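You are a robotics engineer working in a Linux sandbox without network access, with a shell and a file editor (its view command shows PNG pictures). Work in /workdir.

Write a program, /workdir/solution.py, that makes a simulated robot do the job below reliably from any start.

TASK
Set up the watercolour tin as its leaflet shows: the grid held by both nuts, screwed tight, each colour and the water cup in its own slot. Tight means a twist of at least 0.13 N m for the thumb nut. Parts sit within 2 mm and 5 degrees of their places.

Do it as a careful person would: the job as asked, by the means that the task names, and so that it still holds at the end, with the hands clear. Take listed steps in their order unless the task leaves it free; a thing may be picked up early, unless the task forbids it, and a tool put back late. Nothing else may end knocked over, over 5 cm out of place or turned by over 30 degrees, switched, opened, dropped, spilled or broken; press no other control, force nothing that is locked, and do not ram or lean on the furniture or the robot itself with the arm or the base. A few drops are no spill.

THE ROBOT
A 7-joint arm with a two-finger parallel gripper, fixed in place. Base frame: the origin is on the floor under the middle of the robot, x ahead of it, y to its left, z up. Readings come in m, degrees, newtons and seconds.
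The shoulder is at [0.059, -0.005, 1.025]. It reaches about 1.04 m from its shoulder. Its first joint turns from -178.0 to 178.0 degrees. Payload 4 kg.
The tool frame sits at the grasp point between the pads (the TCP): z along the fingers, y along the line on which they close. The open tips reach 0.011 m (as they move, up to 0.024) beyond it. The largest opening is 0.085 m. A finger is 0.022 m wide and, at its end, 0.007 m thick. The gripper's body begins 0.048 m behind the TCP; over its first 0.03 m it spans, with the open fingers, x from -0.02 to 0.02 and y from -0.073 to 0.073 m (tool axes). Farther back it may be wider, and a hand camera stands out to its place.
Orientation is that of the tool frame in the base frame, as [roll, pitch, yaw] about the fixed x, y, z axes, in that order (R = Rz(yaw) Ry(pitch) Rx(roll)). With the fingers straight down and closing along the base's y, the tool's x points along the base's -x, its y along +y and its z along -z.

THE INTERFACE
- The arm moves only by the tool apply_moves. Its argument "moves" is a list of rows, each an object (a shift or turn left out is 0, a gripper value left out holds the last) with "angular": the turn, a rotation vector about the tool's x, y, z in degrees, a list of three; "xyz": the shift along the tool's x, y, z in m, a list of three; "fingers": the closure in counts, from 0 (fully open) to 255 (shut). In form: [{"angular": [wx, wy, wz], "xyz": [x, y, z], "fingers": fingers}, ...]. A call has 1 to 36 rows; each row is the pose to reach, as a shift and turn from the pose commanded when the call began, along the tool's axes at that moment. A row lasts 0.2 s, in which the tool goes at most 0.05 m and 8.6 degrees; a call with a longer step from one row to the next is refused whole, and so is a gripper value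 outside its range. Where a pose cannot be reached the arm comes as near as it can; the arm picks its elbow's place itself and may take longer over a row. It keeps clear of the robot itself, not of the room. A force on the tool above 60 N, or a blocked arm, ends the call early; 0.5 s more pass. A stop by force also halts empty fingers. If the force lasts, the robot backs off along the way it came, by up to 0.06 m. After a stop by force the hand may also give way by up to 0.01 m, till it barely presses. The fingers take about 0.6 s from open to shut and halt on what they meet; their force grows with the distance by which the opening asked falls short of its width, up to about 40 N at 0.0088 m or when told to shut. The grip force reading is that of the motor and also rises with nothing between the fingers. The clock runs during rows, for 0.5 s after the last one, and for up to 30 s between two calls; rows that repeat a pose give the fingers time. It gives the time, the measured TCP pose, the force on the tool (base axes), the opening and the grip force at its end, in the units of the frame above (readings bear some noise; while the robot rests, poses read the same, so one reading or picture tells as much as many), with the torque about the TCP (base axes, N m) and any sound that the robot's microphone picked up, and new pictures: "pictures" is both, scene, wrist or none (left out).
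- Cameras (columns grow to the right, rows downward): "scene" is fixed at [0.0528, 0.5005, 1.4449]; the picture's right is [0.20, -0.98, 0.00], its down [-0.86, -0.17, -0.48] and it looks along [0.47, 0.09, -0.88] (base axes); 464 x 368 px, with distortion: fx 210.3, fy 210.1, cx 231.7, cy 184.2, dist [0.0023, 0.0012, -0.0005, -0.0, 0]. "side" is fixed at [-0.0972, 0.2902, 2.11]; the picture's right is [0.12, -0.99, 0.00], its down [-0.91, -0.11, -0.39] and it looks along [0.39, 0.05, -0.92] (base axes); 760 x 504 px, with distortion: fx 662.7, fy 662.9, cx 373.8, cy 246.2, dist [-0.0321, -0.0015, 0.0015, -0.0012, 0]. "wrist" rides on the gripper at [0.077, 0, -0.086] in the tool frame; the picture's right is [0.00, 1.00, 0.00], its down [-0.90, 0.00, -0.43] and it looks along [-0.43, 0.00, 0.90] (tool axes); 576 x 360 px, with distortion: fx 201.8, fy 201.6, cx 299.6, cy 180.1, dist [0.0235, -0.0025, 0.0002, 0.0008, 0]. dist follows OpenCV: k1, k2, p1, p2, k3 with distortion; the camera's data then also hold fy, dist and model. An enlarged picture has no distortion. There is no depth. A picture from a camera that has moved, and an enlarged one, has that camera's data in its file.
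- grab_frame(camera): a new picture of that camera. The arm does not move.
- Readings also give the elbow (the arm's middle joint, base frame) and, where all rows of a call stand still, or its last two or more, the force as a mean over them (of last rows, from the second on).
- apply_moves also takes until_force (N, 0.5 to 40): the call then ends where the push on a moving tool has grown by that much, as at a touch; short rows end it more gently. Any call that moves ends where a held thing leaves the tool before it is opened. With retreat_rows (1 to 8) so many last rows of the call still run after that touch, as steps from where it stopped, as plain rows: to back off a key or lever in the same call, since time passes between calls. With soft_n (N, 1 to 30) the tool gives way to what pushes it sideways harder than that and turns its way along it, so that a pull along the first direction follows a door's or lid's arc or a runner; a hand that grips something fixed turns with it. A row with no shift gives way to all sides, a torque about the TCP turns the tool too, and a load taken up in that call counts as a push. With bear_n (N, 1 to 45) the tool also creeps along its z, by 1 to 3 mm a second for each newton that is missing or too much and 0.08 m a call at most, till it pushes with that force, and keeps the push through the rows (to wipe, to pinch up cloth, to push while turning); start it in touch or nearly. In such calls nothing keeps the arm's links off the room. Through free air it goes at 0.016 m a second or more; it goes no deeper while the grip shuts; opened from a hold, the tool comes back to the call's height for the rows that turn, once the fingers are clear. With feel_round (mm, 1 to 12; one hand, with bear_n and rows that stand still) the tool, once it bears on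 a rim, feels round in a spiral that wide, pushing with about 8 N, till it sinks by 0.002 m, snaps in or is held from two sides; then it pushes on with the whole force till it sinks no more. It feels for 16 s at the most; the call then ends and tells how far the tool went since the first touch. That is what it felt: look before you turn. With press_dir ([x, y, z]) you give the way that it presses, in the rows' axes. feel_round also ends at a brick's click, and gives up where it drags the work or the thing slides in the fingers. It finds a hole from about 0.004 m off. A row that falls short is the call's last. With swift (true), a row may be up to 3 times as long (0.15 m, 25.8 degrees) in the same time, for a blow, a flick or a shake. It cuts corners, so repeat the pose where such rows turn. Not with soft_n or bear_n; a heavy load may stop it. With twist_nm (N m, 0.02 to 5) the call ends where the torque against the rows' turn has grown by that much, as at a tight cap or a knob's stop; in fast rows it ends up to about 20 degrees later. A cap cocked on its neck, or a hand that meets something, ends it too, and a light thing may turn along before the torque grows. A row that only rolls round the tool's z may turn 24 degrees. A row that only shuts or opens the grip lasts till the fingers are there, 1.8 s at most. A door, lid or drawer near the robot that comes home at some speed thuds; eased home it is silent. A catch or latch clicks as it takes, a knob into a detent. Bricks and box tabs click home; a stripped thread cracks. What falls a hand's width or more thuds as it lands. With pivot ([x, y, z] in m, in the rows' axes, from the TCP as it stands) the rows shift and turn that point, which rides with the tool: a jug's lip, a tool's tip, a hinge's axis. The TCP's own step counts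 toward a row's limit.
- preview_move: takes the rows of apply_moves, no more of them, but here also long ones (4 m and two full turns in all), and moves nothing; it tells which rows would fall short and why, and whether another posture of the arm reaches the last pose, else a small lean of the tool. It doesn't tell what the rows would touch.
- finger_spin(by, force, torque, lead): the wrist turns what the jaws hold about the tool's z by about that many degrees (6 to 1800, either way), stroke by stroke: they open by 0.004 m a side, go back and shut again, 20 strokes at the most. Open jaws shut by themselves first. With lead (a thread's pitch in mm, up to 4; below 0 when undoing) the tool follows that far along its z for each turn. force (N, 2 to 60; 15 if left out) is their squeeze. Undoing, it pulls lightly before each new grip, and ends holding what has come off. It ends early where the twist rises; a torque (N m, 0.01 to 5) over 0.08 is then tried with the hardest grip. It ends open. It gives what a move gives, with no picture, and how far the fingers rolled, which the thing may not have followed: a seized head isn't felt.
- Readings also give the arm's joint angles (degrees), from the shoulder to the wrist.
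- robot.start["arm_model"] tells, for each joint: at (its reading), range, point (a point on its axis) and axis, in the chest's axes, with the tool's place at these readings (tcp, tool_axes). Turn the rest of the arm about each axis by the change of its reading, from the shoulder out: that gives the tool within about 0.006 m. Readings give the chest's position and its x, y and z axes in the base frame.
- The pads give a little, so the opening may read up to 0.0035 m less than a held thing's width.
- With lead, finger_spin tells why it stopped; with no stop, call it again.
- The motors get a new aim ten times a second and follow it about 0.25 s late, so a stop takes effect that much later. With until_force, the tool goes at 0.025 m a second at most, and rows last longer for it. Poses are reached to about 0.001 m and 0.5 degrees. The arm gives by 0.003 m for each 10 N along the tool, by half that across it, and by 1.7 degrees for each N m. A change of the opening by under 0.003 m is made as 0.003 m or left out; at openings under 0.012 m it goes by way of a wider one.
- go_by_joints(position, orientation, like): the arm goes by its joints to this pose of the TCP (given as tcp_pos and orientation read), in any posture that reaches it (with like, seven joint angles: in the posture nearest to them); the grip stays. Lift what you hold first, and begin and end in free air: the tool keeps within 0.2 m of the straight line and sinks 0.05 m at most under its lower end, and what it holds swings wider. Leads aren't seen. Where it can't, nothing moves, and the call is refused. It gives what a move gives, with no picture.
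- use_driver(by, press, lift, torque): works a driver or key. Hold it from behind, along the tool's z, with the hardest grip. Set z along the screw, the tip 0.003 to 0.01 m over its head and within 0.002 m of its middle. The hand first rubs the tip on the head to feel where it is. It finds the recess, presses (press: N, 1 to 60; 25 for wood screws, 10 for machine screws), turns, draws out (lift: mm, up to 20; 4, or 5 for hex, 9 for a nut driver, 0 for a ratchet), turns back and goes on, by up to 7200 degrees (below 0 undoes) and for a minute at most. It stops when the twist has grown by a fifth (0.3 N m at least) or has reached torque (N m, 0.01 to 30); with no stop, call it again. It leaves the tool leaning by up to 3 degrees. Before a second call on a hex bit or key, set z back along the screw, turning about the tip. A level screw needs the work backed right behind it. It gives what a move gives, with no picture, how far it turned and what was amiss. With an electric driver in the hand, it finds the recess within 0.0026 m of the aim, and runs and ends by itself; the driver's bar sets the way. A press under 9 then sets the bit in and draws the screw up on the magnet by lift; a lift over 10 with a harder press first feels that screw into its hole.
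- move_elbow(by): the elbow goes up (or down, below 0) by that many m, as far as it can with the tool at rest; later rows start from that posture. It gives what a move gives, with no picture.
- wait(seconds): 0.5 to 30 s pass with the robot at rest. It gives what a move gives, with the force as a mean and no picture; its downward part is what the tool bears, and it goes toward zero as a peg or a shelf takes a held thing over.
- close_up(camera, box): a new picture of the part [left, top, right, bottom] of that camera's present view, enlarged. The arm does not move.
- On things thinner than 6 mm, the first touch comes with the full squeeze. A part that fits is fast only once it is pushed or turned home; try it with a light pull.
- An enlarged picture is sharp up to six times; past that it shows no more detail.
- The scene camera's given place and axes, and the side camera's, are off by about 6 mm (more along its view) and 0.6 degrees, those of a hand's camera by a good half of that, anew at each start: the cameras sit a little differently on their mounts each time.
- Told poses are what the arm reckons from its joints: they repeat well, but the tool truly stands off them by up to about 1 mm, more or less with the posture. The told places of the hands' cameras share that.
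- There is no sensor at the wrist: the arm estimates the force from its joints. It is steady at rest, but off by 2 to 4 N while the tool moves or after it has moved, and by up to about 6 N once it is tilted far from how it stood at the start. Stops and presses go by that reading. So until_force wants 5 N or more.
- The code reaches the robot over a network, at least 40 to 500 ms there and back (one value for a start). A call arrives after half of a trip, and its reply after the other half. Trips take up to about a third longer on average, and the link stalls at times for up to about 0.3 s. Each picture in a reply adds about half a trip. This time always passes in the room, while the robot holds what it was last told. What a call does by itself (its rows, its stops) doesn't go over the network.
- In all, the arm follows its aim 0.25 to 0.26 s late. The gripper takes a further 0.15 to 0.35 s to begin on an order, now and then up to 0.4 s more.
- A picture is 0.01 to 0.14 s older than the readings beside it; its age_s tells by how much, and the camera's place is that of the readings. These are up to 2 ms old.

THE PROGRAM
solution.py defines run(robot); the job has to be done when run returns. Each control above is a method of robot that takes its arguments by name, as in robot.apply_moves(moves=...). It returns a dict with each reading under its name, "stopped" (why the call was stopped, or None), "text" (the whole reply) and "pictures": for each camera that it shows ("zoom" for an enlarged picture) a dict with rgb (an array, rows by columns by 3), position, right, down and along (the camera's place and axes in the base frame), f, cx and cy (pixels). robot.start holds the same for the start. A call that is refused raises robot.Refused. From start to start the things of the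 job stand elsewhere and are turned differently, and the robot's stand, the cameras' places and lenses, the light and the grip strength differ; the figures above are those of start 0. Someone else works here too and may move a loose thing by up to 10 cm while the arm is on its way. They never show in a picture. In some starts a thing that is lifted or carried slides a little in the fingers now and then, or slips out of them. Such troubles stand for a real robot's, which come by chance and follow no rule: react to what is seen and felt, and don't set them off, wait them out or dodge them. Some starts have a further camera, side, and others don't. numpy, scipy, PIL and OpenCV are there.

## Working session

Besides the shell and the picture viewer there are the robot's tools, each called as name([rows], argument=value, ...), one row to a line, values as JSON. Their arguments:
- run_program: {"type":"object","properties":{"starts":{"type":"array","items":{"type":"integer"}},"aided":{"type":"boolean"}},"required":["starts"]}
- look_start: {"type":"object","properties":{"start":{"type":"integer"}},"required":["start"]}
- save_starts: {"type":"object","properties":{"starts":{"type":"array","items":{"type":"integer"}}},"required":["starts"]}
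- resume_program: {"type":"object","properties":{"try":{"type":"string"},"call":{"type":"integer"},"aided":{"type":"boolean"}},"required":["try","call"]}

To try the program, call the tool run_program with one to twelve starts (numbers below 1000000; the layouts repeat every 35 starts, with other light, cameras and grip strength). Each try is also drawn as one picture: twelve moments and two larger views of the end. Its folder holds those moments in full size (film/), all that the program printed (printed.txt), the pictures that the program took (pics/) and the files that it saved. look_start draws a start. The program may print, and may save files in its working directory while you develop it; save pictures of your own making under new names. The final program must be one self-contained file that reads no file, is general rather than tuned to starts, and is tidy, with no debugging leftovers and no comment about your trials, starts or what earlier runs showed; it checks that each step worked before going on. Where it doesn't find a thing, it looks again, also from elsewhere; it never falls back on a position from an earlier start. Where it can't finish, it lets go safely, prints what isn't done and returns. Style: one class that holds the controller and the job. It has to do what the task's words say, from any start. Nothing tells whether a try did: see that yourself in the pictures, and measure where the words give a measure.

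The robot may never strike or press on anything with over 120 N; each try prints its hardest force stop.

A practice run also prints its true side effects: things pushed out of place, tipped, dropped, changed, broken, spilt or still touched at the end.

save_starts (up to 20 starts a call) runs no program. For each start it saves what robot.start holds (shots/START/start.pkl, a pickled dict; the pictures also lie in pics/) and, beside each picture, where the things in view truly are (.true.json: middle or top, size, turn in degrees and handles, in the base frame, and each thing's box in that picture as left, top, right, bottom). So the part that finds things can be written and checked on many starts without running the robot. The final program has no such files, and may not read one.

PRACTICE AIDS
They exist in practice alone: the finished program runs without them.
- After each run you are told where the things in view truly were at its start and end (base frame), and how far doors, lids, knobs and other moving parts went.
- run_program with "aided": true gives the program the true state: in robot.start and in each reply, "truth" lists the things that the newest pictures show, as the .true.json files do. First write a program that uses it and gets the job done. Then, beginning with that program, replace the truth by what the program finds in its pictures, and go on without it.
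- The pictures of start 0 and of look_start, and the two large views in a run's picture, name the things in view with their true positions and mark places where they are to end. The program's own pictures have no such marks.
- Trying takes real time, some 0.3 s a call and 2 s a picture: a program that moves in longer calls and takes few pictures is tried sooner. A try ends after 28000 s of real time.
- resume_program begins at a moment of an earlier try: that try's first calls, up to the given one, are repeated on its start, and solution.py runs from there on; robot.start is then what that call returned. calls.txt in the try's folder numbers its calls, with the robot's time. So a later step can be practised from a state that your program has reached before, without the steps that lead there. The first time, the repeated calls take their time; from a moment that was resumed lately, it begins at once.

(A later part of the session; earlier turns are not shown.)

```bash
cd /workdir && cat src/a_geom.py src/b_shapes.py src/e_hand.py src/f_grip.py
```

```text
import collections
import functools
import itertools
from types import SimpleNamespace as Rec

import cv2
import numpy as np
from scipy.optimize import linear_sum_assignment
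from scipy.spatial.transform import Rotation

X, Y, Z = np.eye(3)


# ---------------------------------------------------------------- poses (4 x 4, metres, degrees)

def shift(x=0.0, y=0.0, z=0.0):
    pose = np.eye(4)
    pose[:3, 3] = x, y, z
    return pose


def turn(axis, degrees=1.0):
    pose = np.eye(4)
    pose[:3, :3] = cv2.Rodrigues(np.radians(np.asarray(axis, float) * degrees))[0]
    return pose


def placed(pose, point):
    """The orientation of pose, at another point."""
    pose = pose.copy()
    pose[:3, 3] = point
    return pose


def nudged(pose, change):
    """Pose shifted by change[:3] (mm) and turned about its own origin by change[3:] (degrees), in base axes."""
    return placed(turn(change[3:]) @ pose, pose[:3, 3] + np.asarray(change[:3]) / 1000)


def inverse(pose):
    return placed(np.pad(pose[:3, :3].T, (0, 1)) + np.diag([0, 0, 0, 1.0]), -pose[:3, :3].T @ pose[:3, 3])


def mapped(pose, points):
    return np.asarray(points) @ pose[:3, :3].T + pose[:3, 3]


def unit(v):
    return v / (np.linalg.norm(v, axis=-1, keepdims=True) + 1e-12)


def rotation_vector(pose):
    return Rotation.from_matrix(pose[:3, :3]).as_rotvec(degrees=True)


def angle_between(a, b):
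    return np.degrees(np.arccos(np.clip(unit(a) @ unit(b), -1, 1)))


def heading(v):
    return np.degrees(np.arctan2(v[1], v[0]))


def wrapped(degrees):
    return (degrees + 180) % 360 - 180


def close_to(a, b, distance, degrees):
    change = inverse(a) @ b
    return np.linalg.norm(change[:3, 3]) <= distance and np.linalg.norm(rotation_vector(change)) <= degrees


def aligning(a, b):
    """The smallest turn that takes direction a to direction b."""
    return turn(unit(np.cross(a, b)), angle_between(a, b))


def pointing_down(yaw, pitch=0.0):
    """Tool orientation with the camera towards yaw; a positive pitch swings the fingers that way, too."""
    return turn(Z, yaw) @ turn(X, 180) @ turn(Y, pitch)


def block(pose, size):
    return Rec(pose=pose, back=inverse(pose), half=np.asarray(size) / 2)


def distance_to(solid, points):
    """Signed distance from points to a block."""
    excess = np.abs(mapped(solid.back, points)) - solid.half
    return np.linalg.norm(np.maximum(excess, 0), axis=-1) + np.minimum(excess.max(-1), 0)


def hidden_by(solid, eye, points):
    """Which of the points a block hides from the eye."""
    start = mapped(solid.back, eye)
    ray = mapped(solid.back, points) - start + 1e-12
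    a, b = (-solid.half - start) / ray, (solid.half - start) / ray
    enter, leave = np.minimum(a, b).max(-1), np.maximum(a, b).min(-1)
    return (enter < leave) & (enter < 1) & (leave > 0)


# ---------------------------------------------------------------- edge models
# A model is a table with a row per edge point: place, normals of the two faces that meet there, kind, tone.
# Tone tells whether the thing is lighter (1) or darker (-1) than what lies behind it, 0 if that varies.

CONVEX, CONCAVE, OUTLINE = 0, 1, 2


def edge_rows(points, first, second, kind, tone):
    points = np.asarray(points, float)
    columns = [points, first, second, [kind], [tone]]
    return np.hstack([np.broadcast_to(c, (len(points), np.shape(c)[-1])) for c in columns])


def rectangle_edges(centre, size, count, face=Z, wall=1, kind=CONVEX, tone=0):
    """A level rectangle where a face meets walls that look outward (wall 1) or inward (-1)."""
    rows = []
    for (out, along), sign in itertools.product(((0, 1), (1, 0)), (1, -1)):
        extent = max(0.42 * size[along], size[along] / 2 - 0.005)
        steps = np.linspace(-extent, extent, count[along])[:, None] * np.eye(3)[along]
        normal = sign * np.eye(3)[out]
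        rows.append(edge_rows(np.add(centre, normal * size[out] / 2 + steps), face, wall * normal, kind, tone))
    return np.vstack(rows)


def box_edges(centre, size, count, kind=CONVEX, tone=0):
    rows = [rectangle_edges(centre + s * Z * size[2] / 2, size, count, s * Z, 1, kind, tone) for s in (1, -1)]
    for a, b in itertools.product((1, -1), repeat=2):
        steps = np.linspace(-0.38, 0.38, count[2])[:, None] * size[2] * Z
        rows.append(edge_rows(centre + steps + (a * size[0] / 2, b * size[1] / 2, 0), a * X, b * Y, kind, tone))
    return np.vstack(rows)


def spokes(count, phase=0.0):
    angles = 2 * np.pi * (np.arange(count) + phase) / count
    return np.c_[np.cos(angles), np.sin(angles), np.zeros(count)]


def circle_edges(centre, diameter, count, face=Z, wall=1, kind=CONVEX, tone=0):
    return edge_rows(centre + spokes(count) * diameter / 2, face, wall * spokes(count), kind, tone)


def barrel_edges(centre, diameter, heights, tone=0):
    return np.vstack([edge_rows(centre + spokes(48) * diameter / 2 + h * Z, spokes(48, -0.5), spokes(48, 0.5),
                                OUTLINE, tone) for h in heights])


# ---------------------------------------------------------------- the kit
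# Tin and grid: origin under their middle, x to the right and y away from the robot. Small parts: origin in the middle.

FLOOR, RIM, STUD_TOP, STUD_X = 0.004, 0.0142, 0.016, 0.108
PLATE, RIB_TOP, RIB_X = 0.006, 0.022, 0.0575
BOARD, BOARD_SIZES = 0.009, ((0.24, 0.27), (0.28, 0.2))
PAINTS = {"yellow pan": (0.82, 0.69, 0.14), "orange pan": (0.85, 0.46, 0.15), "red pan": (0.68, 0.18, 0.16),
          "pink pan": (0.87, 0.45, 0.60), "purple pan": (0.38, 0.23, 0.51), "blue pan": (0.24, 0.32, 0.65),
          "teal pan": (0.22, 0.56, 0.60), "green pan": (0.24, 0.48, 0.24), "brown pan": (0.40, 0.26, 0.18),
          "black pan": (0.15, 0.14, 0.14)}
SLOTS = {name: (0.034 * (k % 5 - 2), 0.035 if k < 5 else -0.035) for k, name in enumerate(PAINTS)}


def tin_model():
    outer, inner = (0.28, 0.15), (0.2742, 0.1442)
    edges = [rectangle_edges(RIM * Z, outer, (60, 32), Z, 1, OUTLINE, -1),
             rectangle_edges(0 * Z, outer, (60, 32), -Z, 1, OUTLINE, -1),
             rectangle_edges(RIM * Z, inner, (60, 32), Z, -1, OUTLINE, -1),
             rectangle_edges(FLOOR * Z, inner, (60, 32), Z, -1, CONCAVE, 1)]
    for stud in (STUD_X * X, -STUD_X * X):
        edges += [circle_edges(stud + STUD_TOP * Z, 0.0059, 16, Z, 1, OUTLINE, -1),
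                  barrel_edges(stud, 0.0059, np.linspace(0.007, 0.014, 4), -1)]
    return Rec(name="tin", edges=np.vstack(edges), solids=[], size=np.array([*outer, RIM]))


def grid_model():
    edges = [rectangle_edges(PLATE * Z, (0.25, 0.122), (40, 20), tone=1),
             rectangle_edges(PLATE * Z, (0.0512, 0.0232), (10, 5), wall=-1, tone=1)]
    edges += [rectangle_edges((x, y, PLATE), (0.0232, 0.0372), (5, 8), wall=-1, tone=1) for x, y in SLOTS.values()]
    edges += [circle_edges((s * STUD_X, 0, PLATE), 0.007, 12, wall=-1, tone=1) for s in (1, -1)]
    ribs = [block(shift(s * RIB_X, 0, RIB_TOP / 2), (0.034, 0.004, RIB_TOP)) for s in (1, -1)]
    return Rec(name="grid", edges=np.vstack(edges), solids=ribs, size=np.array([0.25, 0.122, PLATE]))


def pan_model():
    body, centre = np.array([0.022, 0.0361, 0.0147]), -0.00115 * Z
    shell = box_edges(centre, body, (6, 10, 4), tone=1)
    paint = box_edges(0.007 * Z, (0.0192, 0.0334, 0.0016), (6, 10, 1), OUTLINE, -1)
    return Rec(name="pan", edges=np.vstack([shell, paint]), solids=[block(shift(*centre), body - 2e-4)],
               size=np.array([0.022, 0.036, 0.017]), tip_depth=0.0, outline=box_edges(centre, body, (4, 6, 3), tone=1))


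def cup_model():
    size = np.array([0.05, 0.022, 0.028])
    edges = [box_edges(0 * Z, size, (12, 6, 6), tone=1), rectangle_edges(0.014 * Z, (0.0443, 0.0163), (12, 6), wall=-1, tone=1)]
    return Rec(name="cup", edges=np.vstack(edges), solids=[block(shift(), size - 2e-4)],
               size=size, tip_depth=-0.005, outline=box_edges(0 * Z, size, (7, 4, 4), tone=1))


def nut_model():
    rims = [circle_edges(s * 0.007 * Z, 0.0218, 32, s * Z) for s in (1, -1)]
    bores = [circle_edges(s * 0.007 * Z, 0.0071, 14, s * Z, -1) for s in (1, -1)]
    edges = np.vstack(rims + bores + [barrel_edges(0 * Z, 0.0218, np.linspace(-0.0045, 0.0045, 5))])
    return Rec(name="nut", edges=edges, solids=[block(shift(), (0.015, 0.015, 0.0136))],
               size=np.array([0.022, 0.022, 0.014]), tip_depth=0.0035, outline=np.vstack(rims)[::2])


def leaflet_model():
    """The printed face of the tent card; origin in the middle of its foot."""
    face = rectangle_edges(0.14 * Y, (0.42, 0.28), (40, 30), tone=1)
    lean = turn(X, 70)
    face[:, :9] = np.hstack([mapped(lean, face[:, k:k + 3]) for k in (0, 3, 6)])
    return Rec(name="leaflet", edges=face, solids=[], slab=lean @ shift(0, 0.14, -0.02))


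TIN, GRID, PAN, CUP, NUT, LEAFLET = tin_model(), grid_model(), pan_model(), cup_model(), nut_model(), leaflet_model()

# The leaflet's steps after the grid, in their order, with each part's place in the grid's axes.
PLACES = {"left nut": Rec(model=NUT, pose=shift(-STUD_X, 0, PLATE + 0.007)),
          "right nut": Rec(model=NUT, pose=shift(STUD_X, 0, PLATE + 0.007)),
          **{name: Rec(model=PAN, pose=shift(x, y, PAN.size[2] / 2)) for name, (x, y) in SLOTS.items()},
          "water cup": Rec(model=CUP, pose=shift(z=CUP.size[2] / 2))}


def body_of(model, pose, margin=0.0):
    """A thing as a block."""
    return block(pose @ shift(z=model.size[2] / 2 * (model is GRID or model is TIN)), model.size + margin)


def corners(model):
    if model is NUT:
        return np.vstack([spokes(16) * 0.011 + s * 0.007 * Z for s in (1, -1)])
    return np.array(list(itertools.product((-0.5, 0.5), repeat=3))) * model.size


def lowest(model, pose):
    return mapped(pose, corners(model))[:, 2].min()



# ---------------------------------------------------------------- the hand and its paths

OPEN = 0.0852
WRIST, ARM_REACH = 0.3095, 0.724
CAMERA_DOWN, CAMERA_UP = -25, 55


def tip_reach(gap):
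    """How far the fingertips reach beyond the TCP at an opening."""
    return 0.011 + np.sqrt(0.057 ** 2 - (gap / 2 - 0.0055) ** 2) - np.sqrt(0.057 ** 2 - 0.037 ** 2)


def gripper_blocks(gap, tool=np.eye(4)):
    blocks = [block(tool @ shift(z=-0.064), (0.04, 0.146, 0.032))]
    for side in (1, -1):
        tip = tool @ shift(0, side * gap / 2, tip_reach(gap))
        blocks += [block(tip @ shift(0, side * 0.0035, -0.019), (0.022, 0.007, 0.038)),
                   block(tip @ shift(0, side * 0.01, -0.023), (0.015, 0.007, 0.034)),
                   block(tip @ shift(0, side * 0.021, -0.027) @ turn(X, side * 33), (0.015, 0.007, 0.042)),
                   block(tip @ shift(0, side * 0.018, -0.055), (0.038, 0.042, 0.036))]
    return blocks


@functools.lru_cache(maxsize=None)
def fingertip_model(gap):
    """The outline of the two pads as the hand's camera sees them against a light ground."""
    tip, edges = tip_reach(gap), []
    for side in (1, -1):
        inner, outer = side * gap / 2, side * (gap / 2 + 0.0065)
        for start, end, first, second in (((0.0095, 0.7 * inner + 0.3 * outer, tip - 0.0015), (0.0095, 0.15 * inner + 0.85 * outer, tip - 0.0015), X, Z),
                                          ((-0.0055, inner, tip), (0.0055, inner, tip), -side * Y, Z),
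                                          ((-0.011, inner, tip - 0.006), (-0.011, inner, tip - 0.03), -side * Y, -X),
                                          ((0.011, outer, tip - 0.004), (0.011, outer, tip - 0.008), side * Y, X)):
            edges.append(edge_rows(np.linspace(start, end, 8), first, second, OUTLINE, -1))
    return Rec(edges=np.vstack(edges), solids=[])


def surface_points(solid, spacing):
    axes = [np.linspace(-h, h, int(count) + 1) for h, count in zip(solid.half, np.ceil(2 * solid.half / spacing))]
    points = np.array(list(itertools.product(*axes)))
    return mapped(solid.pose, points[(np.abs(points) >= solid.half).any(1)])


@functools.lru_cache(maxsize=None)
def hand_points(gap):
    """Points on the outside of gripper, camera and wrist, in the tool's axes."""
    mount = [block(shift(-0.006, 0, -0.124), (0.094, 0.086, 0.092)), block(shift(0.072, 0, -0.101), (0.066, 0.034, 0.048)),
             block(shift(0.058, 0, -0.149), (0.052, 0.104, 0.044)), block(shift(z=-0.265), (0.1, 0.1, 0.19))]
    tips = [block(shift(0, side * (gap / 2 + 0.0035), tip_reach(gap) - 0.005), (0.022, 0.007, 0.01)) for side in (1, -1)]
    return np.vstack([surface_points(b, np.clip(1.2 * b.half.min(), 0.008, 0.05)) for b in gripper_blocks(gap) + mount]
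                     + [surface_points(b, (0.0025, 0.007, 0.0025)) for b in tips])


def clearance(points, poses, obstacles):
    """The least distance between obstacles and points that ride with the tool through some poses."""
    cloud = np.vstack([mapped(pose, points) for pose in poses])
    return min(distance_to(solid, cloud).min() for solid in obstacles)


def lean_and_roll(tool, shoulder):
    """A tool's lean from straight down (a rotation vector), and its camera's bearing from straight out."""
    lean = aligning(-Z, tool[:3, 2])
    return rotation_vector(lean), wrapped(heading(lean[:3, :3].T @ tool[:3, 0]) - heading(tool[:3, 3] - shoulder))


def in_reach(tool, shoulder, widest_roll=150):
    span = np.linalg.norm(tool[:3, 3] - WRIST * tool[:3, 2] - shoulder)
    return 0.27 < span < ARM_REACH and abs(lean_and_roll(tool, shoulder)[1]) <= widest_roll


def straight(start, goal, shoulder, step):
    """Poses on a straight line, a row apart; the camera never swings past the wrist's stop."""
    (lean0, roll0), (lean1, roll1) = lean_and_roll(start, shoulder), lean_and_roll(goal, shoulder)
    swing = wrapped(heading(goal[:3, 3] - shoulder) - heading(start[:3, 3] - shoulder))
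    turning = np.hypot(abs(roll1 - roll0 + swing) + 0.3 * abs(swing), np.linalg.norm(lean1 - lean0))
    count = int(np.ceil(max(np.linalg.norm(goal[:3, 3] - start[:3, 3]) / step, turning / 7, 1)))
    poses = []
    for share in np.arange(1, count + 1) / count:
        point = start[:3, 3] + share * (goal[:3, 3] - start[:3, 3])
        yaw = heading(point - shoulder) + roll0 + share * (roll1 - roll0)
        poses.append(placed(turn(lean0 + share * (lean1 - lean0)) @ pointing_down(yaw), point))
    return poses


def raised(pose, height):
    return shift(z=height) @ pose


# ---------------------------------------------------------------- ways to grip a small part

STAND_OFF = 0.055
NUDGES = ((0, 0), (0, 0), (0, 0.0006), (0, -0.0006), (0.0006, 0), (-0.0006, 0))


def tool_axes(closing, fingers, point):
    pose = shift(*point)
    pose[:3, :3] = np.c_[np.cross(closing, fingers), closing, fingers]
    return pose


def closing_lines(part):
    """Lines along which a part can be pinched: direction, width, and whether it can be fitted from that grip."""
    x, y, z = part.pose[:3, :3].T
    if part.model is NUT:
        level = unit(np.cross(z, Z + 1e-4 * X))
        around = [mapped(turn(z, angle), level) for angle in range(0, 180, 15)]
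        lines = [(line, 0.022, True) for line in around] + [(z, 0.014, False)]
    else:
        lines = [(line, width, width == 0.022) for line, width in zip((x, y, z), part.model.size)]
    return [(sign * line, width, square) for line, width, square in lines for sign in (1, -1) if abs(line[2]) < 0.65]


def release_pitch(hold):
    """The tool pitch that sets a held part down most nearly upright, the quarter turns that it then lacks, and its tilt."""
    if abs(hold[1, 2]) > 0.7:
        side = hold[:3, 0] if abs(hold[2, 0]) > abs(hold[2, 1]) else hold[:3, 1]
        choices = [(1, heading((-s * side[2], s * side[0]))) for s in (1, -1)]
    else:
        top = heading((-hold[2, 2], hold[0, 2]))
        choices = [(abs(k), wrapped(top + 90 * k)) for k in (0, 1, -1, 2)]
    options = [(np.clip(want, CAMERA_DOWN, CAMERA_UP), lacking, abs(want - np.clip(want, CAMERA_DOWN, CAMERA_UP)))
               for lacking, want in choices]
    return min(options, key=lambda option: option[1] + 10 * (option[2] > 24) + option[2] / 100)


def grips_for(part):
    """All grips worth a thought, each with a cost. A final one takes the part straight to its place."""
    centre, top, grips = part.pose[:3, 3], part.pose[:3, 2], []
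    for line, width, square in closing_lines(part):
        if square and top[2] > 0.87:
            tool = tool_axes(line, -top, centre) @ shift(z=part.model.tip_depth - tip_reach(width))
            grips.append(Rec(tool=tool, width=width, final=True, cost=0.0))
        for pitch, twist, depth in itertools.product(range(CAMERA_DOWN, CAMERA_UP + 1, 10), (0, 15, -15), (0.004, 0.0, -0.003)):
            if twist and (part.model is NUT or abs(pitch) < 20):
                continue
            tool = tool_axes(line, unit(line * line[2] - Z), centre) @ turn(Y, pitch) @ shift(z=depth - tip_reach(width))
            hold = inverse(tool) @ part.pose
            _, lacking, tilt = release_pitch(hold)
            cost = 100 + 100 * lacking + tilt + 0.3 * abs(pitch) + 2 * abs(twist) - 3000 * depth + 30 * abs(line[2])
            swung = shift(*centre) @ turn(Z, twist) @ shift(*-centre)
            grips.append(Rec(tool=swung @ tool, width=width, final=False, cost=cost + 30 * (abs(line @ top) > 0.7)))
    return grips


def rib_grips(grid):
    """Grips on either rib of the grid, best with the camera looking at the nearer stud hole."""
    grips = []
    for side, outward, pitch in itertools.product((1, -1), (1, -1), (0, 8, -8, 16, -16, 24, -24)):
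        tip = shift(side * RIB_X, 0, PLATE + 0.003 + 0.011 * np.sin(np.radians(abs(pitch))))
        tool = grid @ tip @ pointing_down(90 - 90 * side * outward, pitch) @ shift(z=-tip_reach(0.004))
        grips.append(Rec(tool=tool, width=0.004, final=True, cost=abs(pitch) + 30 * (outward < 0)))
    return grips


def squared(model, hold):
    """A thing's pose in the tool's axes once the pads have pushed it to the middle and square."""
    axes = np.vstack([hold[:3, :3].T, -hold[:3, :3].T])
    round_side = model is NUT and abs(hold[1, 2]) < 0.7
    across = unit(Y - hold[:3, 2] * hold[1, 2]) if round_side else axes[axes[:, 1].argmax()]
    return placed(aligning(across, Y) @ hold, hold[:3, 3] * (1, 0, 1))
```

```bash
cd /workdir && cat src/c_fit.py src/d_find.py; cat tools/build.sh
```

```text
# ---------------------------------------------------------------- fitting models to pictures

def pixels(view, points):
    """Where points given in the camera's axes show in the picture."""
    return points[..., :2] / np.maximum(points[..., 2:], 1e-3) * view.f + view.centre


def in_picture(view, uv, margin=2):
    size = np.array(view.rgb.shape[1::-1])
    return np.all((uv >= margin) & (uv <= size - 1 - margin), axis=-1)


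def sampled(image, uv):
    return cv2.remap(image, uv.astype(np.float32), None, cv2.INTER_LINEAR, borderMode=cv2.BORDER_REPLICATE)


def visible_edges(view, model, pose, blockers=()):
    """The model's edge points that a view shows: body points, pixels, picture normals and contrast signs."""
    rows, eye = model.edges, mapped(inverse(pose), view.pose[:3, 3])
    sight = unit(eye - rows[:, :3])
    first, second = (sight * rows[:, 3:6]).sum(1), (sight * rows[:, 6:9]).sum(1)
    both, one = (first > 0) & (second > 0), (first > 0) != (second > 0)
    keep = np.choose(rows[:, 9].astype(int), [both | one, both, one])
    for solid in model.solids:
        keep &= ~hidden_by(solid, eye, rows[:, :3])
    for solid in blockers:
        keep &= ~hidden_by(solid, view.pose[:3, 3], mapped(pose, rows[:, :3]))
    to_camera = inverse(view.pose) @ pose
    local = mapped(to_camera, rows[:, :3])
    uv = pixels(view, local)
    keep &= in_picture(view, uv) & (local[:, 2] > 0.02)
    rows, uv, both, first = rows[keep], uv[keep], both[keep], first[keep]
    points, n1, n2, tone = rows[:, :3], rows[:, 3:6], rows[:, 6:9], rows[:, 10]
    along = unit(pixels(view, mapped(to_camera, points + 1e-3 * unit(np.cross(n1, n2)))) - uv)
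    normal = along[:, ::-1] * (1, -1)
    inward = np.where(both[:, None], (n1 - n2) * np.where(rows[:, 9:10] == CONCAVE, -1, 1), -n1 - n2)
    normal *= np.sign(((pixels(view, mapped(to_camera, points + 1e-4 * inward)) - uv) * normal).sum(1))[:, None]
    up1, up2 = n1 @ pose[2, :3], n2 @ pose[2, :3]
    crease = np.where((np.abs(up1 - up2) > 0.5) & (tone != 0), np.sign(up1 - up2), 0)
    outline = np.where((tone > 0) & (np.where(first > 0, up1, up2) < 0.7), 0, tone)
    return points, uv, normal, np.where(both, crease, outline)


def nearest_edges(view, uv, normal, sign, reach):
    """Offset along the normal (pixels) and strength (0 to 1) of the best picture edge within reach."""
    if not len(uv):
        return np.zeros(0), np.zeros(0)
    step = max(0.5, reach / 14)
    offsets = step * np.arange(-np.ceil(reach / step) - 2, np.ceil(reach / step) + 3)
    line = uv[:, None] + offsets[None, :, None] * normal[:, None]
    across = normal[:, None, ::-1] * (1, -1)
    profile = sum(sampled(view.levels, line + k * across) for k in (-1.5, 0, 1.5)) / 3
    slope = (profile[:, 2:] - profile[:, :-2]) / min(2 * step, 2.5) / (profile.mean((1, 2), keepdims=True) + 25)
    response = np.where(sign[:, None] != 0, sign[:, None] * slope[..., 3], np.linalg.norm(slope[..., :3], axis=2) / 1.5)
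    left, middle, right = response[:, :-2], response[:, 1:-1], response[:, 2:]
    offsets = offsets[2:-2]
    strength = np.where((middle >= left) & (middle > right) & (middle > 0), middle / (np.abs(middle) + 0.03), 0)
    best = np.argmax(strength * np.exp(-0.5 * (offsets / reach) ** 2), axis=1)
    left, middle, right, strength = (a[np.arange(len(uv)), best] for a in (left, middle, right, strength))
    return offsets[best] + step * np.clip(0.5 * (right - left) / (2 * middle - left - right + 1e-9), -1, 1), strength


def adjust(scene, spread, reaches, start=0.0):
    """Least-squares values for which the edges of scene(values) lie on the edges in its pictures.

    scene gives a list of (view, model, pose, blockers); spread is how far each value may be from zero;
    reaches are the distances (mm) within which edges are sought, round by round."""
    spread = np.asarray(spread, float)
    values = np.zeros(len(spread)) + start
    for reach in reaches:
        pairs = []
        for view, model, pose, blockers in scene(values):
            points, uv, normal, sign = visible_edges(view, model, pose, blockers)
            span = max(1.5, reach * pixels_per_mm(view, pose[:3, 3]))
            offset, strength = nearest_edges(view, uv, normal, sign, span)
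            pairs.append((points, uv + offset[:, None] * normal, normal, strength, np.full(len(uv), span / 3)))

        def residuals(at):
            return np.concatenate([((pixels(view, mapped(inverse(view.pose) @ pose, p[0])) - p[1]) * p[2]).sum(1)
                                   for (view, _, pose, _), p in zip(scene(at), pairs)])

        strength, scale = (np.concatenate([p[k] for p in pairs]) for k in (3, 4))
        error = residuals(values)
        slopes = np.stack([(residuals(values + 0.01 * e) - error) / 0.01 for e in np.eye(len(values))], axis=1)
        change = np.zeros(len(values))
        for _ in range(4):
            weight = (strength / scale) ** 2 / (1 + ((error + slopes @ change) / scale) ** 2) ** 2
            change = -np.linalg.solve(slopes.T @ (weight[:, None] * slopes) + np.diag(spread ** -2),
                                      slopes.T @ (weight * error) + values / spread ** 2)
        values = values + change
    return values


def pixels_per_mm(view, point):
    return view.f / max(mapped(inverse(view.pose), point)[2], 0.05) / 1000


def agreement(view, model, pose, blockers=()):
    """How well the picture bears out the model's edges at a pose (0 to 1). Edges that overlap there count once."""
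    _, uv, normal, sign = visible_edges(view, model, pose, blockers)
    scale = pixels_per_mm(view, pose[:3, 3])
    span = max(1.3, 0.5 * scale)
    offset, strength = nearest_edges(view, uv, normal, sign, span)
    weight = 1 / np.exp(-np.sum((uv[:, None] - uv) ** 2, axis=2) / (2.5 * scale) ** 2).sum(1)
    return weight @ (np.clip(2 * strength - 0.3, 0, 1) * np.exp(-(offset / span) ** 2)) / max(weight.sum(), 8)


FREE = (8, 8, 8, 15, 15, 15)
LEVEL = (8, 8, 8, 0.01, 0.01, 8)
ON_TABLE = (8, 8, 0.3, 0.01, 0.01, 8)


def refined(view, model, pose, reaches, blockers=(), spread=FREE):
    values = adjust(lambda v: [(view, model, nudged(pose, v), blockers)], spread, reaches)
    return nudged(pose, values)


def view_of(picture):
    """A picture without distortion, with its camera's pose and the levels (colours, whiteness) that show edges."""
    rgb, centre = np.ascontiguousarray(picture["rgb"]), np.array([picture["cx"], picture["cy"]])
    if "dist" in picture:
        lens = np.array([[picture["f"], 0, centre[0]], [0, picture["fy"], centre[1]], [0, 0, 1]])
        ideal = np.array([[picture["f"], 0, centre[0]], [0, picture["f"], centre[1]], [0, 0, 1]])
        rgb = cv2.undistort(rgb, lens, np.asarray(picture["dist"], float), None, ideal)
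    pose = shift(*picture["position"])
    pose[:3, :3] = Rotation.from_matrix(np.c_[picture["right"], picture["down"], picture["along"]]).as_matrix()
    smooth = cv2.GaussianBlur(rgb.astype(np.float32), (0, 0), 0.7)
    return Rec(rgb=smooth, levels=np.dstack([smooth, smooth.min(2)]), f=picture["f"], centre=centre, pose=pose, hand=[])

# ---------------------------------------------------------------- recognising small parts

def shown_at(view, points):
    return pixels(view, mapped(inverse(view.pose), points))


def ground_point(view, uv, height):
    """Where the rays through pixels meet a level plane."""
    flat = (np.asarray(uv, float) - view.centre) / view.f
    ray = np.concatenate([flat, np.ones_like(flat[..., :1])], axis=-1) @ view.pose[:3, :3].T
    return view.pose[:3, 3] + ray * (height - view.pose[2, 3]) / np.minimum(ray[..., 2:], -0.05)


def resting_turns(model):
    """Orientations in which a part may lie: on any face, flat or propped on an edge."""
    props = [turn(axis, angle) for axis in spokes(8) for angle in (15, 30)]
    if model is NUT:
        return np.array([np.eye(4)] + [turn(axis, angle) for axis in spokes(20) for angle in (18, 36, 55, 72, 90)])
    faces = [np.eye(4)] + props + [p @ face for face in (turn(X, 90), turn(Y, 90)) for p in [np.eye(4)] + props[::4]]
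    return np.array([turn(Z, yaw) @ face for yaw in range(0, 180, 10) for face in faces])


def edge_maps(view, point):
    """Blurred edge strength around a point for eight directions, at 0.75 mm a pixel, as a small view."""
    zoom = 1 / (0.75 * pixels_per_mm(view, point))
    corner = shown_at(view, point) * zoom - 80
    source = cv2.GaussianBlur(view.rgb, (0, 0), 0.5 / zoom) if zoom < 0.8 else view.rgb
    patch = cv2.warpAffine(source, np.c_[zoom * np.eye(2), -corner], (160, 160), borderMode=cv2.BORDER_REPLICATE)
    level = cv2.blur(patch.mean(2), (9, 9)) + 25
    gx, gy = (cv2.Scharr(patch, -1, *order) / 16 for order in ((1, 0), (0, 1)))
    maps = np.array([np.linalg.norm(gx * c + gy * s, axis=2) / level for c, s, _ in spokes(16)[:8]])
    maps = np.maximum(maps - np.roll(maps, 4, axis=0), 0)
    maps = [cv2.GaussianBlur(cv2.dilate(m / (m + 0.15), np.ones((2, 2))), (0, 0), 0.9) for m in maps]
    return Rec(maps=np.array(maps), f=view.f * zoom, centre=view.centre * zoom - corner)


def rough_poses(view, model, point, ground, count=10):
    """The likeliest poses of a part that shows near point and rests at about the height ground."""
    small, turns, rows = edge_maps(view, point), resting_turns(model), model.outline
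    heights = ground - (turns[:, 2, :3] @ corners(model).T).min(1)
    centres = np.array([ground_point(view, shown_at(view, point), h) for h in heights])
    to_camera = view.pose[:3, :3].T @ turns[:, :3, :3]
    points, n1, n2 = (np.einsum("hij,nj->hni", to_camera, rows[:, k:k + 3]) for k in (0, 3, 6))
    points += mapped(inverse(view.pose), centres)[:, None]
    facing = [np.clip(-(unit(points) * n).sum(2) * 5, 0, 1) for n in (n1, n2)]
    weight = np.maximum(*facing) - 0.4 * np.minimum(*facing)
    uv = pixels(small, points)
    along = pixels(small, points + 1e-3 * np.cross(n1, n2)) - uv
    weight *= np.linalg.norm(along, axis=2)
    bins = np.rint(np.arctan2(along[..., 0], -along[..., 1]) * 8 / np.pi).astype(int) % 8
    cells = np.clip(np.rint(uv).astype(int), 18, 141)
    offsets = np.array(list(itertools.product(range(-18, 19, 2), repeat=2)))
    index = (bins * 160 + cells[..., 1]) * 160 + cells[..., 0]
    flat, steps = small.maps.ravel(), offsets[:, 1] * 160 + offsets[:, 0]
    scores = np.array([w @ flat[i[:, None] + steps] / w.sum() for w, i in zip(weight, index)])
    poses = []
    for k in np.argsort(-scores.max(1))[:count]:
        moved = shown_at(view, centres[k]) + offsets[scores[k].argmax()] * view.f / small.f
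        poses.append(placed(turns[k], ground_point(view, moved, heights[k])))
    return poses


def face_colours(view, pose, points, normals, blockers=()):
    """Colours of the surface points that the view shows."""
    points, normals = mapped(pose, points), np.broadcast_to(normals, np.shape(points)) @ pose[:3, :3].T
    uv = shown_at(view, points)
    keep = in_picture(view, uv) & ((unit(view.pose[:3, 3] - points) * normals).sum(1) > 0.15)
    for solid in blockers:
        keep &= ~hidden_by(solid, view.pose[:3, 3], points)
    return sampled(view.rgb, uv[keep][None])[0] if keep.any() else np.zeros((0, 3))


def face_points(size, axis, sign):
    points = np.array(list(itertools.product((-0.33, -0.11, 0.11, 0.33), repeat=2)))
    return np.insert(points, axis, sign * 0.5, axis=1) * size


def saturation(rgb):
    return 1 - rgb.min(-1) / (rgb.max(-1) + 1e-6)


def face_border(size, axis, sign):
    """Points just inside the border of a box's face."""
    return np.insert(rectangle_edges(0 * Z, np.delete(size, axis) - 0.0014, (4, 4))[:, :2], axis, sign * size[axis] / 2, axis=1)


def looks_like_brass(view, pose, blockers):
    """Share of a nut's visible surface that has its colour."""
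    ring = spokes(16)
    points = np.vstack([ring * 0.011, ring * 0.007 + 0.007 * Z, ring * 0.007 - 0.007 * Z])
    rgb = face_colours(view, pose, points, np.vstack([ring, ring * 0 + Z, ring * 0 - Z]), blockers)
    good = (saturation(rgb / view.white) > 0.45) & (rgb[:, 0] > 0.85 * rgb[:, 1]) & (rgb[:, 1] > 0.45 * rgb[:, 0])
    return np.append(good, True).mean()


def looks_like_plastic(view, model, pose, blockers):
    """How well a pan's or the cup's faces look as they should: plain white but for the top, and bright from above."""
    shares, weights, bright = [1.0], [0.01], 1.0
    pose, size = pose @ model.solids[0].pose, 2 * model.solids[0].half
    dimmest = min(0.52 * view.white.min(), 1.25 * np.percentile(view.levels[::8, ::8, 3], 75))
    for axis, sign in itertools.product(range(3), (1, -1)):
        normal = sign * np.eye(3)[axis]
        rgb = face_colours(view, pose, face_points(size, axis, sign), normal, blockers)
        border = face_colours(view, pose, face_border(size, axis, sign), normal, blockers).min(1)
        if len(rgb) and len(border):
            plain = np.mean((saturation(rgb / view.white) < 0.36) & (rgb.min(1) > 0.72 * np.percentile(border, 70))
                            & (rgb.max(1) > 40))
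            shares.append(plain if (axis, sign) != (2, 1) else 1 - plain * (0.6 if model is PAN else 0.2))
            weights.append(len(rgb) * unit(view.pose[:3, 3] - pose[:3, 3]) @ pose[:3, :3] @ normal)
            if sign * pose[2, axis] == np.abs(pose[2, :3]).max():
                bright = np.clip((np.median(border) / dimmest - 0.7) / 0.3, 0, 1)
    return bright * np.average(shares, weights=weights)


def judged(view, model, pose, blockers=()):
    """A sighting of a part, with a score from 0 to 1."""
    looks = looks_like_brass(view, pose, blockers) if model is NUT else looks_like_plastic(view, model, pose, blockers)
    score = agreement(view, model, pose, blockers) * (0.25 + 0.75 * looks)
    return Rec(model=model, pose=pose, score=score, paint=paint_of(view, pose, blockers) if model is PAN else None)


def polished(view, model, pose, blockers=()):
    """The best fit from a rough pose, which may have the part the wrong way up."""
    shell = Rec(edges=model.outline, solids=[])
    pose = refined(view, shell, pose, (2, 1.5, 1), blockers, (5, 5, 3, 12, 12, 12))
    flipped = pose @ turn(X, 180) @ shift(z=0.0023 if model is PAN else 0)
    return max((judged(view, model, refined(view, model, p, (1, 0.7, 0.5), blockers, (5, 5, 3, 10, 10, 10)), blockers)
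                for p in ((pose,) if model is NUT else (pose, flipped))), key=lambda s: s.score)


def recognise(view, point, ground, models=(PAN, CUP, NUT), blockers=(), guess=None):
    """The part that best explains the picture near a point."""
    sightings = [polished(view, model, pose, blockers)
                 for model in models for pose in rough_poses(view, model, point, ground) + [guess] if pose is not None]
    for sighting in sightings:
        sighting.score *= 1 - np.clip((abs(lowest(sighting.model, sighting.pose) - ground) - 0.012) / 0.03, 0, 1)
    best = max(sightings, key=lambda s: s.score)
    if best.model is NUT and best.pose[:3, 2] @ (Z if guess is None else guess[:3, 2]) < 0:
        best.pose = best.pose @ turn(X, 180)
    return best


def paint_of(view, pose, blockers=()):
    """Colour of a pan's paint against white, and how far (0 to 1) this view of it can be trusted."""
    rgb = face_colours(view, pose, face_points((0.019, 0.033, 0.016), 2, 1), Z, blockers)
    trust = 1.0 if pose[2, 2] > 0.7 else 0.5
    if not len(rgb):
        rim, shell = rectangle_edges(0.0071 * Z, (0.0192, 0.0334), (5, 8)), PAN.solids[0]
        rgb = face_colours(view, pose, rim[:, :3], rim[:, 6:9], [*blockers, block(pose @ shell.pose, 2 * shell.half)])
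        trust = 0.2
    if len(rgb) < 3:
        return Rec(rgb=np.ones(3), trust=0.0)
    return Rec(rgb=np.median(rgb, axis=0) / view.white, trust=trust)


def paint_mismatch(paint, name):
    """How unlike its name some paint is. Gloss adds white and shade dims it, so mainly its hue counts."""
    seen, known = (np.subtract(rgb, np.mean(rgb)) for rgb in (paint.rgb, PAINTS[name]))
    gains = np.geomspace(0.15, 1.6, 30)
    errors = np.sum((seen - gains[:, None] * known) ** 2, axis=1) / (0.02 + 0.12 * np.linalg.norm(seen)) ** 2
    return paint.trust * np.log1p(np.min(errors + (np.log(gains) * paint.trust ** 2 / 0.25) ** 2))


def rested(view, part, supports):
    """A part's pose, slid along the line of sight till it rests on something."""
    ray = part.pose[:3, 3] - view.pose[:3, 3]
    points = corners(NUT) if part.model is NUT else surface_points(body_of(part.model, np.eye(4)), 0.006)

    def misfit(share):
        gap = clearance(points, [shift(*share * ray) @ part.pose], supports)
        return (share / 0.012) ** 2 + 4 * np.log1p((gap / 0.001) ** 2)

    return shift(*min(np.linspace(-0.04, 0.04, 41), key=misfit) * ray) @ part.pose


def settled(model, pose, ground):
    """The pose that a part let go on level ground falls into."""
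    axes = np.vstack([pose[:3, :3].T, -pose[:3, :3].T])
    if model is NUT:
        axes = np.vstack([axes[[2, 5]], unit(Z - axes[2] * axes[2, 2])])
    pose = placed(aligning(axes[axes[:, 2].argmax()], Z) @ pose, pose[:3, 3])
    return shift(z=ground - lowest(model, pose)) @ pose
#!/bin/bash
cd /workdir
if [ "$1" = final ]; then cat src/*.py | grep -v 'self\.note(' > solution.py; else cat src/[a-y]_*.py dev/debug.py dev/$1.py > solution.py; fi
python3 -m py_compile solution.py
```

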